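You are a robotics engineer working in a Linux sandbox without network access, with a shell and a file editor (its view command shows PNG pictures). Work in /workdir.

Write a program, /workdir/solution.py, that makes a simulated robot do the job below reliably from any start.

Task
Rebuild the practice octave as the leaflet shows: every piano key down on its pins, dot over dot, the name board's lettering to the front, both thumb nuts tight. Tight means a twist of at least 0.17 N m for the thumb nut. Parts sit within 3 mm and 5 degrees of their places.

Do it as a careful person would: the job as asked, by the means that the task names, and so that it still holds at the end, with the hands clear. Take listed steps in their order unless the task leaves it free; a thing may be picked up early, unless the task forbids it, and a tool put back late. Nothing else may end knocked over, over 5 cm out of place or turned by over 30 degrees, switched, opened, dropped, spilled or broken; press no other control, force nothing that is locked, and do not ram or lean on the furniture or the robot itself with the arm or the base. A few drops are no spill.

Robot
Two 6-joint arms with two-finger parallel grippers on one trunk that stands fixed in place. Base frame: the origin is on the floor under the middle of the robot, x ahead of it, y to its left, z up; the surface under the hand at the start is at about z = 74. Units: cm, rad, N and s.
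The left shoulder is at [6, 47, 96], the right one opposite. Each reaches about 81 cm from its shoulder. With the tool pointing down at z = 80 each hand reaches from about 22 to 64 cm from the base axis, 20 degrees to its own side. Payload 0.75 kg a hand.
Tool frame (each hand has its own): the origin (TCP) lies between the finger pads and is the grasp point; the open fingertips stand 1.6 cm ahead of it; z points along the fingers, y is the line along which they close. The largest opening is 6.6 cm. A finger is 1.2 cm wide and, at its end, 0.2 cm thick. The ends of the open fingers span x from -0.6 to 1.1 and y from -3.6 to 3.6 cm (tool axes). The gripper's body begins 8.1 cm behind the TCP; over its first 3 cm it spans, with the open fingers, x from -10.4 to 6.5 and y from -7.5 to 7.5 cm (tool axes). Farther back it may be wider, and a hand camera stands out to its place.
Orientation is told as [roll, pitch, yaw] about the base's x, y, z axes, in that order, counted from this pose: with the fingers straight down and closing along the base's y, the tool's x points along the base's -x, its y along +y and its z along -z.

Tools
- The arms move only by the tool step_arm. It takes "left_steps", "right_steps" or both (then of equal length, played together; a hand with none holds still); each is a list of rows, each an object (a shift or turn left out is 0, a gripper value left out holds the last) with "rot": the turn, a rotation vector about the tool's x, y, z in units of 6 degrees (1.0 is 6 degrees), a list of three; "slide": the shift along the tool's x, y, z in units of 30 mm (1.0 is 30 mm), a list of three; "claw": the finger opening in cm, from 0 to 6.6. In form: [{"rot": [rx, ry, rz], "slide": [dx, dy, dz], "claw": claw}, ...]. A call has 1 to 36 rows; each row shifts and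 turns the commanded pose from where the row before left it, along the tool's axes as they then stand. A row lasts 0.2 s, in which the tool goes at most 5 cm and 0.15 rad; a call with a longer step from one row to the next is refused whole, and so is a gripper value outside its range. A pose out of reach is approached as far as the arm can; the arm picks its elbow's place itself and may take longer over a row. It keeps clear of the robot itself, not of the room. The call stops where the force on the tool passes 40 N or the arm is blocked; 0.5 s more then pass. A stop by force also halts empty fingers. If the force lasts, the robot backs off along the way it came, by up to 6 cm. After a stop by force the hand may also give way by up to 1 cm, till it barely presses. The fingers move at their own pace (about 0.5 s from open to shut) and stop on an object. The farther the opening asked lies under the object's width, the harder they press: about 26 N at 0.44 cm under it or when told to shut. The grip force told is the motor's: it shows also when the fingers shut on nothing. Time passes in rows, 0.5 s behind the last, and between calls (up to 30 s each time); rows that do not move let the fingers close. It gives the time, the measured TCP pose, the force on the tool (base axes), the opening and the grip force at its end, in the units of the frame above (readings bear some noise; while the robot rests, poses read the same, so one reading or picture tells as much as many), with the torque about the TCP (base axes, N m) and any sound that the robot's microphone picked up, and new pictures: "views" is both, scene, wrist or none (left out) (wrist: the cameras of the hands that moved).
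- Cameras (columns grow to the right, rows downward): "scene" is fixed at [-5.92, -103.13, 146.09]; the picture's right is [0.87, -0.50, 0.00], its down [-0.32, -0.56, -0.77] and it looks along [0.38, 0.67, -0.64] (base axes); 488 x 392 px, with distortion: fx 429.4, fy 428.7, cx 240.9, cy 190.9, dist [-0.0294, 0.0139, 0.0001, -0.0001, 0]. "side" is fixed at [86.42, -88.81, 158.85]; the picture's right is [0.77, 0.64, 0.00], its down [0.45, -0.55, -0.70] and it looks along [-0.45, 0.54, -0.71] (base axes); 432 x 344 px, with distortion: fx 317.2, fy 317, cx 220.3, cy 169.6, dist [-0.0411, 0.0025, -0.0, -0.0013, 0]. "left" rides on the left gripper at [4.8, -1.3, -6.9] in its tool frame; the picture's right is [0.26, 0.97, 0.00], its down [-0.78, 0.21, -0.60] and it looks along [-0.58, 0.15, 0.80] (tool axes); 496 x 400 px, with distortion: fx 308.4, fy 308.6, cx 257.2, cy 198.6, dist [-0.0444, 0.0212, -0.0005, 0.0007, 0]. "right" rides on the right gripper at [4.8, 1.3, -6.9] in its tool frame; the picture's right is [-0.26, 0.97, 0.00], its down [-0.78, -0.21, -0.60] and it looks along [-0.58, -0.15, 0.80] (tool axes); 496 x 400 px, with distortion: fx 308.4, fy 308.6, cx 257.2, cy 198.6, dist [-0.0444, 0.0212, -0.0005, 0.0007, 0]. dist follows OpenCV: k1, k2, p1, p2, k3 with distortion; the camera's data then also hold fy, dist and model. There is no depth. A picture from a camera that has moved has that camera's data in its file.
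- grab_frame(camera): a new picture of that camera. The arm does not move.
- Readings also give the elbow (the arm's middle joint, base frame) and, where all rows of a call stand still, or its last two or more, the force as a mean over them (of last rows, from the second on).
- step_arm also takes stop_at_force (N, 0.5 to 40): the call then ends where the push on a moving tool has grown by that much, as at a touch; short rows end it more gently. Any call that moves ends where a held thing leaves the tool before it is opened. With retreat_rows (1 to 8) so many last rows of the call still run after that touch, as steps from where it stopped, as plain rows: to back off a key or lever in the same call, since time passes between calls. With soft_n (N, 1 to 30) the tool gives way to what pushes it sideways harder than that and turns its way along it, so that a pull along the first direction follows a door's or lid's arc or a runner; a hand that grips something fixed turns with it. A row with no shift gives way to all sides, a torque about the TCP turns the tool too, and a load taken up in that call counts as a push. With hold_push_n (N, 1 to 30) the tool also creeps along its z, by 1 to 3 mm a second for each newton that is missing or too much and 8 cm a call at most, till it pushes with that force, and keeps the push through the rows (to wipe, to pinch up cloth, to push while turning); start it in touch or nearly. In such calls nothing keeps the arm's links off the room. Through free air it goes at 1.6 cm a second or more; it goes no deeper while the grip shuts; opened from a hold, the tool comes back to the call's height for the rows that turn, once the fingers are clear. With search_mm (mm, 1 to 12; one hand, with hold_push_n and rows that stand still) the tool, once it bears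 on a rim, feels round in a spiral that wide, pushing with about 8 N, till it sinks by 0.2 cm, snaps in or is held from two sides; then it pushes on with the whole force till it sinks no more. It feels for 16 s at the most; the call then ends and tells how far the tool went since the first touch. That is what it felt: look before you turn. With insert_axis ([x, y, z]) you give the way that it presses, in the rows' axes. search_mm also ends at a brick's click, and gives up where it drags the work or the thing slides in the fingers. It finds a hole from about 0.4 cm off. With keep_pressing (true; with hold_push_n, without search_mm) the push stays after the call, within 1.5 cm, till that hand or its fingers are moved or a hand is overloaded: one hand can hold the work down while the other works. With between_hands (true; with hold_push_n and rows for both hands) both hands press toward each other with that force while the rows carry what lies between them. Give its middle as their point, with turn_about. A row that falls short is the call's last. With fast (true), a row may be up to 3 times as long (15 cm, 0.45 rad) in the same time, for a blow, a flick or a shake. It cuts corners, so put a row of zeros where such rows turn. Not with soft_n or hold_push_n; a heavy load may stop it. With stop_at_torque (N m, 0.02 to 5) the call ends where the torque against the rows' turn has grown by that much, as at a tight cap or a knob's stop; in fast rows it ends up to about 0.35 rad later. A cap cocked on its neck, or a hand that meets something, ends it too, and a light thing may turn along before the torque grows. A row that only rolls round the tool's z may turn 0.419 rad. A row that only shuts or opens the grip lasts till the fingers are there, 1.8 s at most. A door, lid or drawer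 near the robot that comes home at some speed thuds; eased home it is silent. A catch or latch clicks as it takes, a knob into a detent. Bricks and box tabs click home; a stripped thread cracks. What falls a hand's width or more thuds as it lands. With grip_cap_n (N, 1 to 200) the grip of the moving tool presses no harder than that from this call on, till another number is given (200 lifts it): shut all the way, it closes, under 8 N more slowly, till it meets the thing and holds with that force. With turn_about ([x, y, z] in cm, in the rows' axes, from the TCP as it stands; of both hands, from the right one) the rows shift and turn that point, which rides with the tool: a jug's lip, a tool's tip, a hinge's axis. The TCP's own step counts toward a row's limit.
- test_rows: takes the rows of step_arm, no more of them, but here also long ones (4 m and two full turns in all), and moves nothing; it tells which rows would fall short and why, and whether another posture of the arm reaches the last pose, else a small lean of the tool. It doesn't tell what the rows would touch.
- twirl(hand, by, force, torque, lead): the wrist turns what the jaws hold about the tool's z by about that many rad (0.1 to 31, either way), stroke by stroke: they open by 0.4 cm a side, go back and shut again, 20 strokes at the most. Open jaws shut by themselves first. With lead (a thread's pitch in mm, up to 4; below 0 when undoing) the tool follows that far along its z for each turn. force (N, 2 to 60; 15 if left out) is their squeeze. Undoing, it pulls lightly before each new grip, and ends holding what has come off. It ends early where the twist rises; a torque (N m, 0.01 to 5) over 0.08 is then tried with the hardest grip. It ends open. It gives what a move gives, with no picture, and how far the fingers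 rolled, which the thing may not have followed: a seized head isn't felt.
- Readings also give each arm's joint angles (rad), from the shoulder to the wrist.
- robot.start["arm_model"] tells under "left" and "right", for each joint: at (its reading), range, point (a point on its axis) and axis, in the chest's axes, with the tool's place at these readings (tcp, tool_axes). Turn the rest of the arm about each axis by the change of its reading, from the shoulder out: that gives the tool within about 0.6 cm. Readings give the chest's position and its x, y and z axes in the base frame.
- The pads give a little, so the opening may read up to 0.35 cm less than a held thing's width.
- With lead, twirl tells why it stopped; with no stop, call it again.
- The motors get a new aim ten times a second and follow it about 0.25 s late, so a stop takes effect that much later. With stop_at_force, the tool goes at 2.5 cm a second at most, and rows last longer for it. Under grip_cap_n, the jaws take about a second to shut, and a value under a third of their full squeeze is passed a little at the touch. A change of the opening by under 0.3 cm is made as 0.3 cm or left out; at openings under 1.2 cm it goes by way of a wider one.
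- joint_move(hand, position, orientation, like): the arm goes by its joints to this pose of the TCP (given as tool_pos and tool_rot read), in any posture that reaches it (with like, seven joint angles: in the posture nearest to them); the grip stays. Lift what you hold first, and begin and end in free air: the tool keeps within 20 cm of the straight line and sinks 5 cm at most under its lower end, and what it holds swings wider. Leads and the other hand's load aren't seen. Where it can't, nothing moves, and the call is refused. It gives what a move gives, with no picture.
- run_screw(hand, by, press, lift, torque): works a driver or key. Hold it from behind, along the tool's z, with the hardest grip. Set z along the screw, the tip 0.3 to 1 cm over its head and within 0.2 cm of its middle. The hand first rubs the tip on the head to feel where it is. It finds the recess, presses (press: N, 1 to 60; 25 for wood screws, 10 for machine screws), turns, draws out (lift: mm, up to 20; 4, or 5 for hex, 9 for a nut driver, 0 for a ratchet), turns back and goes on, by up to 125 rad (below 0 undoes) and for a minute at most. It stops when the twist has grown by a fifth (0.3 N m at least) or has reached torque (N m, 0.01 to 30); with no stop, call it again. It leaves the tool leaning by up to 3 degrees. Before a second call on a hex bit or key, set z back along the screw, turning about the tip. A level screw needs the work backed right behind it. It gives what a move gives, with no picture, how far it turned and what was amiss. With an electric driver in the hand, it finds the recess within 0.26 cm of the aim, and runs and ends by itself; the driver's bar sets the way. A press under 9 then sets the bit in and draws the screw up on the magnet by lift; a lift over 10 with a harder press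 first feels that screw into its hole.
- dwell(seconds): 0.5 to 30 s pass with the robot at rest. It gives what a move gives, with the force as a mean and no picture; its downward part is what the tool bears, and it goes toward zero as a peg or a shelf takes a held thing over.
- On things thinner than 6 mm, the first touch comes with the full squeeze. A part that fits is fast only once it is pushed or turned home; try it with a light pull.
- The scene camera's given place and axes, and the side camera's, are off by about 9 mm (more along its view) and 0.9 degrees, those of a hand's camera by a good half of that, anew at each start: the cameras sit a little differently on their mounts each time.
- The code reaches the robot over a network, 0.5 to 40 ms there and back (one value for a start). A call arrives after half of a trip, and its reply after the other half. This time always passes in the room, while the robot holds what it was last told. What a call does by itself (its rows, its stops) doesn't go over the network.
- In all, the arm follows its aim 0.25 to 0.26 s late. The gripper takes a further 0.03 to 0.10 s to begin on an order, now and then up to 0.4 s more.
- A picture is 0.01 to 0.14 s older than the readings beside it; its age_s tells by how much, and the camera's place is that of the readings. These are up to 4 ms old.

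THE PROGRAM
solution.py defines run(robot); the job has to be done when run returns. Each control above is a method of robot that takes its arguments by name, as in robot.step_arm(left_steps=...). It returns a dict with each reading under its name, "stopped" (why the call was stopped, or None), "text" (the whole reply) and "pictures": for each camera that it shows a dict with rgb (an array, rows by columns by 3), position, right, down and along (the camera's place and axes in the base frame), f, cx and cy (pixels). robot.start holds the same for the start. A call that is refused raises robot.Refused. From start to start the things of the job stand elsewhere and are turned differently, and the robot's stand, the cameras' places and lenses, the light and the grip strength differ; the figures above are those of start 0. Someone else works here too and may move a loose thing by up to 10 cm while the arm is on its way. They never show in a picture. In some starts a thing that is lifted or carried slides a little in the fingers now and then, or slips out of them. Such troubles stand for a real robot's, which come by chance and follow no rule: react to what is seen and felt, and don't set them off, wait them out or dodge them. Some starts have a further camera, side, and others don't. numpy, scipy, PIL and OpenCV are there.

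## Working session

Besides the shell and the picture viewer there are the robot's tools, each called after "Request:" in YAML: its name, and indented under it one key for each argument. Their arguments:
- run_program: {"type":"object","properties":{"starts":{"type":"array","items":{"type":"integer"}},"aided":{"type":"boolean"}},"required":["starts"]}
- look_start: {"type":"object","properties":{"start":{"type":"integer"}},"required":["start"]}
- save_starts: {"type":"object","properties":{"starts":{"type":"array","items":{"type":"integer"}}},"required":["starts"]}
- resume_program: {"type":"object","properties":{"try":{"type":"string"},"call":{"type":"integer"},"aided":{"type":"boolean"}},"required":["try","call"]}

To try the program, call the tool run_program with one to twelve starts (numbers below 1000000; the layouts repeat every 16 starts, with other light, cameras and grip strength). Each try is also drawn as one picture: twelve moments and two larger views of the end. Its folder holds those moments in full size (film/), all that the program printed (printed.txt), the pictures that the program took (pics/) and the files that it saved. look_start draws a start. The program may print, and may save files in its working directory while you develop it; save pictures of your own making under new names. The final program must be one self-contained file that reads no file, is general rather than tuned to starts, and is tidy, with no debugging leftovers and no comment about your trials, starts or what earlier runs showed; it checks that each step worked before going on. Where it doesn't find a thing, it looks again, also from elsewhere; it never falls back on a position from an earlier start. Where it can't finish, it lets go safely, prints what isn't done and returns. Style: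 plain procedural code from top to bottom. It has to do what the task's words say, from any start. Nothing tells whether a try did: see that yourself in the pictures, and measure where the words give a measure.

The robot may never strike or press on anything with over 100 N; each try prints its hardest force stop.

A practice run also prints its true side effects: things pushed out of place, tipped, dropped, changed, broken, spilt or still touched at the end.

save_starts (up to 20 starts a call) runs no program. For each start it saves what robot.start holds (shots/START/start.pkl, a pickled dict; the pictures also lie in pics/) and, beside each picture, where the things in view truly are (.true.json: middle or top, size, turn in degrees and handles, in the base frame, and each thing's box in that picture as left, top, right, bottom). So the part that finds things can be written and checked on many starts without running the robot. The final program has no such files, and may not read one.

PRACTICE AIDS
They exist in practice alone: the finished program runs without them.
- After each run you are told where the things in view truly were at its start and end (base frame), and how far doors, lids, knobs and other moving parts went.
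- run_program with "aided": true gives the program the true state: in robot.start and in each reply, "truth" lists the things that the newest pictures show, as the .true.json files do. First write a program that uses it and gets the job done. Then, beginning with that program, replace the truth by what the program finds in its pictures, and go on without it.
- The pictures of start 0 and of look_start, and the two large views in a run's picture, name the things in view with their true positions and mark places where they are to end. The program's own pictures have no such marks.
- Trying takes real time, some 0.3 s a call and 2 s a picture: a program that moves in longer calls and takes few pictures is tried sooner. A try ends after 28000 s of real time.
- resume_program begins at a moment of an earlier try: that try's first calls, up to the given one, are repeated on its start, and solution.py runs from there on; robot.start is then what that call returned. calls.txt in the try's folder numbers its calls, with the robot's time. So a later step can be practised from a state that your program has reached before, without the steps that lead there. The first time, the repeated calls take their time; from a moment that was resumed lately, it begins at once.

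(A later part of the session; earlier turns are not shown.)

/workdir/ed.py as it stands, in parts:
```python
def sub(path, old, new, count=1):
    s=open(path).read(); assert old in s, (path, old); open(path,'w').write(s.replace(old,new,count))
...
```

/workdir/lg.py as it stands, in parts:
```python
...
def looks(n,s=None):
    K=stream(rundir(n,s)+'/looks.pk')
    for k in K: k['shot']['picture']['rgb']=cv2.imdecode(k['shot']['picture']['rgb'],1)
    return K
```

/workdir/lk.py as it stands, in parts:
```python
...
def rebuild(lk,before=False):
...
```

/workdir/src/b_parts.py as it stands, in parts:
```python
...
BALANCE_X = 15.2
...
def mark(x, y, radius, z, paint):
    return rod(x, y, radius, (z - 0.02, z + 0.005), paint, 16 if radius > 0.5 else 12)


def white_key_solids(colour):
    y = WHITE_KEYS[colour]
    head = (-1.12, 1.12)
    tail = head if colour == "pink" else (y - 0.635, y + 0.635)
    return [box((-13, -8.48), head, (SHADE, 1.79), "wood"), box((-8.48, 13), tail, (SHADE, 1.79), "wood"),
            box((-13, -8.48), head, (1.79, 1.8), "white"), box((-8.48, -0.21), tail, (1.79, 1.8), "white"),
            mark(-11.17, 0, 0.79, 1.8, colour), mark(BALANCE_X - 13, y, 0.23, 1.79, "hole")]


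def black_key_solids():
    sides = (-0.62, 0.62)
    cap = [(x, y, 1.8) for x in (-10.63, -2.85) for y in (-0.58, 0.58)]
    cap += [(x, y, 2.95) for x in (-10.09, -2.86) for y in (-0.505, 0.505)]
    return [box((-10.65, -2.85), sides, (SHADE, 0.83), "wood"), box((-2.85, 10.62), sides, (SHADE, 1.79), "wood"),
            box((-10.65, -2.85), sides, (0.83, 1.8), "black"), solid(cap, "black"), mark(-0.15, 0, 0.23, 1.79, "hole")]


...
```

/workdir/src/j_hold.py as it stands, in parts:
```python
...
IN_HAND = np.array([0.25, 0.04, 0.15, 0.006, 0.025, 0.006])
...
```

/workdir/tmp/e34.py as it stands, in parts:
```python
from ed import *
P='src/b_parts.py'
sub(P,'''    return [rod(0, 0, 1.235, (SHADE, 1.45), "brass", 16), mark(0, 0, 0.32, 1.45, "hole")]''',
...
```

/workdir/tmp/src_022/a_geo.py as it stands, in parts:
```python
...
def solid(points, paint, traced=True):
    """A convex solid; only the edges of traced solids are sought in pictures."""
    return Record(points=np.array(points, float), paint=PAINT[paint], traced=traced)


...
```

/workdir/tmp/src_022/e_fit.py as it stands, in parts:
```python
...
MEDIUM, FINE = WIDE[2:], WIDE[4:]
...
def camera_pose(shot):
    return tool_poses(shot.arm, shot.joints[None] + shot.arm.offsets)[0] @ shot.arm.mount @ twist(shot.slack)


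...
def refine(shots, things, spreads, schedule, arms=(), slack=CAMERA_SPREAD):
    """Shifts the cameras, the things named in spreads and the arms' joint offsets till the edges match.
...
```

```bash
cd /workdir; python - <<'EOF'
from ed import *
B='src/b_parts.py'
sub(B,'def white_key_solids','''def slot(x, y, z):
    return solid(mark(0, 0, 0.22, z, "hole").points * [1.33, 0.98, 1] + [x, y, 0], "hole")


def white_key_solids''')
sub(B,'mark(BALANCE_X - 13, y, 0.23, 1.79, "hole")','slot(BALANCE_X - 13, y, 1.79)')
sub(B,'mark(-0.15, 0, 0.23, 1.79, "hole")','slot(-0.15, 0, 1.79)')
EOF
cat > tmp/t16.py <<'EOF'
from st import *
import lk
K={k['n']:k for k in lg.looks(24,87)}
for n in (65,68,70,92,95,104):
    shot,things=lk.rebuild(K[n],True)
    part=[t for t in things if t.holder is shot.arm][0]; g=part.grip
    for d in ((0,0,0),(.35,0,0),(-.35,0,0),(0,.35,0),(0,-.35,0),(0,0,.35),(0,0,-.35)):
        shot.slack=np.zeros(6); c=camera_pose(shot); shot.slack=np.r_[c[:3,:3].T@d,0,0,0]; part.grip=g
        m=refine([shot],things,{part:IN_HAND},MEDIUM); f=m[things[0]]
        print(n,d,round(f.overall,2),round(f.count),round(f.share,2),(camera_pose(shot)-c)[:3,3],shot.slack[3:])
EOF
python - < tmp/t16.py
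```

```text
65 (0, 0, 0) 0.25 206 0.23 [-0.152 -0.126  0.013] [0.003 0.001 0.001]
65 (0.35, 0, 0) 0.46 133 0.46 [ 0.174 -0.097 -0.046] [0.    0.001 0.001]
65 (-0.35, 0, 0) 0.24 203 0.2 [-0.214 -0.139  0.032] [0.002 0.002 0.   ]
65 (0, 0.35, 0) 0.25 206 0.23 [-0.159 -0.128  0.014] [0.003 0.001 0.001]
65 (0, -0.35, 0) 0.25 206 0.23 [-0.165 -0.129  0.016] [0.003 0.001 0.001]
65 (0, 0, 0.35) 0.25 206 0.23 [-0.148 -0.129  0.019] [0.003 0.001 0.001]
65 (0, 0, -0.35) 0.25 206 0.23 [-0.151 -0.128  0.019] [0.003 0.001 0.001]
68 (0, 0, 0) 0.24 192 0.23 [-0.146 -0.105  0.081] [ 0.001 -0.001  0.001]
68 (0.35, 0, 0) 0.46 128 0.42 [ 0.19  -0.122 -0.023] [0.001 0.001 0.002]
68 (-0.35, 0, 0) 0.25 196 0.25 [-0.169 -0.118  0.028] [0.001 0.    0.002]
68 (0, 0.35, 0) 0.24 192 0.23 [-0.145 -0.106  0.075] [ 0.001 -0.002  0.002]
68 (0, -0.35, 0) 0.24 190 0.24 [-0.148 -0.102  0.118] [ 0.001 -0.002  0.001]
68 (0, 0, 0.35) 0.25 190 0.23 [-0.145 -0.1    0.104] [ 0.001 -0.002  0.001]
68 (0, 0, -0.35) 0.24 191 0.23 [-0.147 -0.102  0.091] [ 0.001 -0.002  0.001]
70 (0, 0, 0) 0.2 179 0.17 [-0.15  -0.095  0.131] [ 0.001 -0.001  0.   ]
70 (0.35, 0, 0) 0.48 118 0.45 [ 0.183 -0.104 -0.046] [0.001 0.001 0.001]
70 (-0.35, 0, 0) 0.2 190 0.16 [-0.238 -0.118  0.037] [0.001 0.001 0.002]
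70 (0, 0.35, 0) 0.21 181 0.18 [-0.153 -0.097  0.117] [ 0.001 -0.001  0.   ]
70 (0, -0.35, 0) 0.22 188 0.19 [-0.148 -0.093  0.143] [ 0.001 -0.002  0.001]
70 (0, 0, 0.35) 0.2 172 0.17 [-0.148 -0.091  0.142] [ 0.001 -0.002 -0.   ]
70 (0, 0, -0.35) 0.2 175 0.16 [-0.15  -0.093  0.129] [ 0.001 -0.001  0.   ]
92 (0, 0, 0) 0.54 128 0.47 [ 0.121 -0.059 -0.049] [-0.003 -0.    -0.001]
92 (0.35, 0, 0) 0.54 127 0.47 [ 0.122 -0.059 -0.048] [-0.003 -0.    -0.001]
92 (-0.35, 0, 0) 0.42 106 0.3 [-0.438 -0.079  0.021] [ 0.004 -0.003  0.   ]
92 (0, 0.35, 0) 0.54 127 0.47 [ 0.121 -0.059 -0.049] [-0.003  0.    -0.001]
92 (0, -0.35, 0) 0.54 128 0.47 [ 0.121 -0.059 -0.048] [-0.003  0.    -0.001]
92 (0, 0, 0.35) 0.54 127 0.47 [ 0.122 -0.06  -0.048] [-0.003  0.    -0.001]
92 (0, 0, -0.35) 0.54 127 0.47 [ 0.121 -0.061 -0.047] [-0.003  0.    -0.001]
95 (0, 0, 0) 0.48 92 0.45 [ 0.142 -0.101 -0.028] [-0.002  0.003  0.001]
95 (0.35, 0, 0) 0.47 93 0.45 [ 0.144 -0.099 -0.031] [-0.002  0.002  0.001]
95 (-0.35, 0, 0) 0.43 101 0.36 [-0.452 -0.093  0.067] [ 0.003 -0.001  0.001]
95 (0, 0.35, 0) 0.48 92 0.45 [ 0.143 -0.101 -0.029] [-0.002  0.003  0.001]
95 (0, -0.35, 0) 0.48 92 0.45 [ 0.14  -0.103 -0.018] [-0.002  0.003  0.   ]
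95 (0, 0, 0.35) 0.48 92 0.45 [ 0.142 -0.101 -0.029] [-0.002  0.003  0.001]
95 (0, 0, -0.35) 0.47 92 0.45 [ 0.139 -0.103 -0.018] [-0.002  0.003  0.   ]
104 (0, 0, 0) 0.43 170 0.42 [ 0.135 -0.148 -0.084] [-0.003  0.004  0.002]
104 (0.35, 0, 0) 0.43 170 0.42 [ 0.135 -0.147 -0.083] [-0.003  0.004  0.002]
104 (-0.35, 0, 0) 0.15 193 0.1 [-0.274 -0.094 -0.014] [ 0.002 -0.002  0.002]
104 (0, 0.35, 0) 0.43 170 0.42 [ 0.135 -0.147 -0.084] [-0.003  0.004  0.002]
104 (0, -0.35, 0) 0.43 170 0.42 [ 0.135 -0.147 -0.084] [-0.003  0.004  0.002]
104 (0, 0, 0.35) 0.43 170 0.42 [ 0.135 -0.148 -0.083] [-0.003  0.004  0.002]
104 (0, 0, -0.35) 0.43 170 0.42 [ 0.135 -0.147 -0.083] [-0.003  0.004  0.002]
```

```bash
cd /workdir; cat src/i_start.py
```

```text
# ---------------------------------------------------------------- getting to know the bench

FIRST_VIEWS = {  # x, y, z, yaw and pitch of the tool
    "right": ((28, -60, 100, 0.26, 0.25), (48, -60, 99, 0.26, 0.15), (50, -42, 99, 0.26, 0.1), (28, -42, 100, 0.26, 0.25),
              (26, -26, 100, 0.26, 0.25), (46, -24, 98, 0.26, 0.05), (27, -9, 100, 0.26, 0.25)),
    "left": ((28, 37, 100, -0.26, 0.25), (49, 34, 99, -0.26, 0.15), (46, 14, 98, -0.26, 0.05), (28, 21, 100, -0.26, 0.25),
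             (27, 5, 100, -0.26, 0.25)),
}


def set_up(robot):
    bench = Record(robot=robot, arms=[make_arm(robot.start, side) for side in ("right", "left")], parts=make_parts(),
                   frame=make_part("frame", "fixed", frame_solids()), platform=make_platform(),
                   backdrop=np.full((len(MAP_XS), len(MAP_YS)), 99.0), doubt=None, least_match=0.15, upset=False)
    bench.things = [bench.frame, bench.platform, *bench.parts]
    read_arms(bench, robot.start)
    return bench


def sweep(bench, arm):
    """Shots of the arm's half of the table, each time from a little elsewhere."""
    make_way(bench, arm)
    shots, aside = [], (0, 5, -5)[arm.sweeps % 3]
    arm.sweeps += 1
    for x, y, z, yaw, pitch in FIRST_VIEWS[arm.side]:
        travel(bench, arm, drawn_in(arm, hand_pose((x, y + aside, z), yaw - aside / 20, pitch)), claw=6.6)
        shots.append(snap(bench, arm))
    return shots


def calibrate(bench):
    """Looks over the table with both hands, finds the frame and learns the errors of the joints and cameras."""
    shots, seen = [], []
    for arm in bench.arms:
        own = sweep(bench, arm)
        arm.mount = twist(np.median([mount_in(shot) for shot in own], axis=0))
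        arm.table_hue = commonest_hue(own)
        if bench.frame.pose is None:
            find_frame(bench, arm, own[-3:])
        middle, close = apply(bench.frame.pose, (12, 0, BOARD)), []
        for turned, slant in ((0, 0.5), (-1.0, 0.3), (1.2, 0.2)):
            close += view(bench, arm, middle, heading(arm, middle) + turned, distance=24 + 3 * arm.sweeps, slant=slant)
        seen.append(find_frame(bench, arm, close + own[-1:]))
        shots += own + close
    join_arms(bench, seen)
    refine(shots, [bench.frame, bench.platform], {bench.frame: lying(bench.frame.pose, 10, 0.3)}, MEDIUM, bench.arms)
    return shots


def loose_parts(bench):
    return [part for part in bench.parts if part.pose is not None and part.base is None and part.holder is None]


def freedom(part, shift, angle):
    """The spread of a loose part's pose: one that rests on a level top can only slide and turn."""
    return np.repeat([shift, angle], 3) * [1, 0.3, 0.3, 1, 0.5, 0.5] if part.askew else lying(part.pose, shift, angle)


def survey(bench):
    """Finds the frame and the parts."""
    shots = calibrate(bench)
    locate(bench, shots)
    spreads = {thing: lying(thing.pose, 1, 0.1) for thing in [bench.frame, *loose_parts(bench)]}
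    refine(shots, bench.things, spreads, FINE, bench.arms)
    map_table(bench, shots)
    bench.home = bench.frame.pose
    return True


def complete_survey(bench):
    """Seeks what the first look round missed; of parts that are alike, the leftmost is then meant for the leftmost place."""
    seek_all(bench)
    for kind in ("black", "cheek", "nut"):
        alike = [part for part in loose_parts(bench) if part.kind == kind]
        for part, a in zip(alike, sorted((part.pose for part in alike), key=lambda a: -a[1, 3])):
            part.pose = a
    return True


def place_frame(bench, a):
    bench.frame.pose = a
    for part in bench.parts:
        if part.base:
            part.pose = a @ part.place


def check_frame(bench, match):
    if match.count > 200 and match.overall < bench.least_match:
        bench.doubt = match.overall
        raise Setback("the frame does not look as it should")


def seek_frame(bench):
    """Finds the frame anew, with what is on it, near where it was."""
    frame, before = bench.frame, bench.frame.pose
    middle = apply(before, (12, 0, BOARD))
    solids = frame.solids + [Record(points=apply(part.place, item.points), paint=item.paint, traced=False)
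                             for part in bench.parts if part.base for item in part.solids]
    pattern, area = stencil(shape(solids), pose(Z * TABLE)), patch_round(before, 15)
    arms = sorted((arm for arm in bench.arms if not arm.held), key=lambda arm: norm(middle - arm.shoulder))
    for arm, distance in itertools.product(arms, (28, 38)):
        shots = [shot for turned in (0, -0.8, 0.8) for shot in view(bench, arm, middle, heading(arm, middle) + turned, distance=distance)]
        tried = []
        for score, a in [(0, before), *search(shots, [pattern], area, yaw_of(before) + np.arange(-0.6, 0.61, 0.04), 1)[0]]:
            place_frame(bench, a)
            match = refine([Record(**vars(shot)) for shot in shots], bench.things, {frame: lying(a, 1, 0.05)}, WIDE)[frame]
            tried.append((min(match.overall, 1.3 * match.share), frame.pose))
        score, a = max(tried, key=lambda item: item[0])
        note("frame sought", [s for s, a in tried], gap(before, a))
        place_frame(bench, a if score > 0.25 else before)
        if score > 0.25:
            unmoved = bench.doubt and norm(gap(before, a) * [1, 1, 1, 20, 20, 20]) < 0.4
            bench.least_match, bench.doubt = 0.7 * bench.doubt if unmoved else 0.15, None
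            return take_stock(bench, shots)
    raise Setback("the frame is not in sight")


def views_round(bench, a, length):
    """Shots of the place where a thing of this half length was in the pose a, and of what lies round it."""
    shots, middle = [], np.r_[a[:2, 3], 2 + (SHELF if over_shelf(a) else TABLE)]
    arm = nearest_arm(bench, middle)
    for ahead, aside in ((0, 0), (-1, 0), (0, 1), (1, 0), (0, -1)):
        shift = turn(Z * yaw_of(a)) @ (ahead * max(length, 7), aside * 8, 0)
        yaw = np.arctan2(shift[1], shift[0]) if ahead else heading(arm, middle)
        shots += view(bench, arm, middle + shift, yaw, distance=25, slant=0.45)
    return shots


def absent(match):
    return match.count > 70 and match.overall < 0.14


def take_stock(bench, shots):
    """Fits the shots to what is known, and forgets the loose parts that are no longer where they were."""
    spreads = {part: freedom(part, 0.3, 0.02) for part in loose_parts(bench)}
    matches = refine(shots, bench.things, {bench.frame: lying(bench.frame.pose, 0.1, 0.005), **spreads}, MEDIUM)
    for part in spreads:
        if absent(matches[part]):
            note("absent", part.name, matches[part].overall, matches[part].share, matches[part].count)
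            lose(part)


def seek(bench, part):
    """Looks for a part round where it was last seen, then over the whole table, and then round what looked like it there."""
    before = part.last_seen
    for close in (True, False, True):
        if close and part.last_seen is None:
            continue
        area = patch_round(part.last_seen, 18) if close else patch(*WORKTOP)
        shots = views_round(bench, part.last_seen, part.form.high[0]) if close else sum((sweep(bench, arm) for arm in bench.arms), [])
        take_stock(bench, shots)
        score, a = best_pose(bench, shots, part, area)
        note("sought", part.name, close, score, a is not None and untwist(a))
        if close and score > LIKELY:
            adopt(bench, shots, part, a)
        if part.pose is not None:
            break
        part.last_seen = a if score > 0.6 * LIKELY else part.last_seen
    part.sought = True
    part.unmoved = before is not None and part.pose is not None and np.abs(apply(part.pose - before, part_points(part))).max() < 0.5


def seek_all(bench):
    """Seeks the parts that have gone missing, since the hands could run into them."""
    for part in bench.parts:
        if part.pose is None and not part.sought:
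            seek(bench, part)
```

```bash
cd /workdir; ls; wc -l src/*.py; cat build.sh; cat ed.py; grep -n "^def " src/j_hold.py src/k_fit.py src/i_start.py
```

```text
__pycache__
build.sh
bundle.py
calls.py
chk.py
dev.py
ed.py
ex_cal.py
ex_lib.py
ex_nut.py
final.py
fit_finger.py
fit_frame.py
fit_frame2.py
fit_frame3.py
fit_kin.py
fit_kin2.py
fit_parts.py
fit_parts2.py
fit_sag.py
fit_sag2.py
fit_sag3.py
fit_sag4.py
fit_sag5.py
fit_sag6.py
lg.py
lk.py
main.py
main_drop.py
main_name.py
mk.sh
mock.py
models_dev.py
nt.sh
nutcrop.py
ortho.py
pics
rec.py
runs
shim.py
shots
show.py
solution.py
src
st.py
start0
sysid.py
sysid2.py
t_col.py
t_col2.py
t_dbg.py
t_far.py
t_ff.py
t_find.py
t_fric.py
t_letter.py
t_loc.py
t_mount.py
t_nut.py
t_parts.py
t_plan.py
t_search.py
t_view.py
t_z.py
t_zoom.py
tmp
tp.sh
tr.py
   131 src/a_geo.py
    19 src/b_fing.py
   192 src/b_parts.py
   146 src/c_vis.py
   191 src/d_arm.py
   139 src/e_fit.py
   151 src/f_find.py
   342 src/g_survey.py
   184 src/h_room.py
   169 src/i_start.py
   506 src/j_hold.py
   381 src/k_fit.py
  2551 total
#!/bin/bash
# build.sh [main file] [resume state]: dev build with logging shim
cd /workdir; (cat src/*.py $1; echo "RESUME = '${2:+/workdir/$2}'"; cat shim.py) > solution.py; python -m py_compile solution.py
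def sub(path, old, new, count=1):
    s=open(path).read(); assert old in s, (path, old); open(path,'w').write(s.replace(old,new,count))
def between(path, a, b, new):
    s=open(path).read(); i=s.index(a); j=s.index(b,i) if b else len(s); open(path,'w').write(s[:i]+new+s[j:])
src/j_hold.py:13:def make_hold(part, side, along, yaw, pitch, roll):
src/j_hold.py:35:def holds(part, side=0):
src/j_hold.py:44:def has_room(bench, arm, part, a, hold, play_room, rise, spare=0.15):
src/j_hold.py:58:def strain(arm, tools):
src/j_hold.py:64:def fitting_ways(bench, part, spare=0.15):
src/j_hold.py:75:def free_spots(bench, part, passing, breadth):
src/j_hold.py:90:def relay_plan(bench, part, picks, passing):
src/j_hold.py:111:def picking_ways(bench, part, side, play_room):
src/j_hold.py:123:def turning_hold(nut, lie, lean, yaw):
src/j_hold.py:130:def turning_plan(bench, nut):
src/j_hold.py:144:def make_plan(bench, part, relay_only=False):
src/j_hold.py:162:def sight(bench, arm, part):
src/j_hold.py:177:def sight_offered(bench, arm, part, shots):
src/j_hold.py:190:def close_on(bench, arm, part, hold, opening):
src/j_hold.py:203:def grasp(bench, arm, part, hold, opening):
src/j_hold.py:212:def take(bench, arm, part, hold):
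src/j_hold.py:226:def take_over(bench, arm, part, hold):
src/j_hold.py:242:def back_off(bench, arm):
src/j_hold.py:246:def flat_in_hand(arm):
src/j_hold.py:251:def lift(bench, arm):
src/j_hold.py:263:def slid(grip, along, pitch):
src/j_hold.py:268:def squared(grip, hold, share=1.0):
src/j_hold.py:276:def best_grip(bench, shot, part, spread, groups, enough):
src/j_hold.py:295:def inspect(bench, arm, guesses=()):
src/j_hold.py:306:def let_go(bench, arm, extra):
src/j_hold.py:312:def set_down(bench, arm, plan=None):
src/j_hold.py:341:def meeting(giver, taker):
src/j_hold.py:360:def set_upright(bench, part):
src/j_hold.py:375:def hook_pose(arm, behind, away):
src/j_hold.py:382:def draw_near(bench, part):
src/j_hold.py:411:def lay_aside(bench, part, plan):
src/j_hold.py:420:def obstacles(bench, part, plan):
src/j_hold.py:433:def make_room(bench, others):
src/j_hold.py:438:def in_the_way(bench, shift):
src/j_hold.py:444:def within_reach(bench, shift, spare):
src/j_hold.py:456:def frame_shift(bench):
src/j_hold.py:470:def clear_way(bench, shift):
src/j_hold.py:480:def shift_frame(bench, shift):
src/k_fit.py:13:def sidestep(bench, arm, part):
src/k_fit.py:20:def call_helper(bench, arm, part):
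src/k_fit.py:31:def measure(bench, arm, helper=None):
src/k_fit.py:44:def lower(bench, arm, seat):
src/k_fit.py:58:def work_in(bench, arm, seat):
src/k_fit.py:71:def over(bench, part, place, height, aside=0):
src/k_fit.py:76:def come_down(bench, arm, place, helper):
src/k_fit.py:89:def thread(bench, arm, place, aside, helper):
src/k_fit.py:110:def fit(bench, arm, place):
src/k_fit.py:126:def withdraw(bench, arm):
src/k_fit.py:130:def nut_grip(bench, arm, nut, height, angle):
src/k_fit.py:136:def turn_tight(bench, arm):
src/k_fit.py:148:def stroke(bench, arm, nut, height):
src/k_fit.py:172:def nut_height(bench, arm, nut, height):
src/k_fit.py:187:def tighten(bench, nut):
src/k_fit.py:207:def ends_off(bench, part):
src/k_fit.py:213:def standing(bench, part):
src/k_fit.py:235:def secure(bench, part):
src/k_fit.py:249:def bring(bench, part):
src/k_fit.py:281:def advance(bench, part):
src/k_fit.py:294:def bring_frame_near(bench):
src/k_fit.py:303:def free_hands(bench):
src/k_fit.py:318:def persist(bench, tries, step, *arguments):
src/k_fit.py:334:def review(bench):
src/k_fit.py:348:def assemble(bench):
src/k_fit.py:353:def park(bench):
src/k_fit.py:359:def put_down(bench):
src/k_fit.py:370:def run(robot):
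src/i_start.py:13:def set_up(robot):
src/i_start.py:22:def sweep(bench, arm):
src/i_start.py:33:def calibrate(bench):
src/i_start.py:52:def loose_parts(bench):
src/i_start.py:56:def freedom(part, shift, angle):
src/i_start.py:61:def survey(bench):
src/i_start.py:72:def complete_survey(bench):
src/i_start.py:82:def place_frame(bench, a):
src/i_start.py:89:def check_frame(bench, match):
src/i_start.py:95:def seek_frame(bench):
src/i_start.py:120:def views_round(bench, a, length):
src/i_start.py:131:def absent(match):
src/i_start.py:135:def take_stock(bench, shots):
src/i_start.py:145:def seek(bench, part):
src/i_start.py:165:def seek_all(bench):
```

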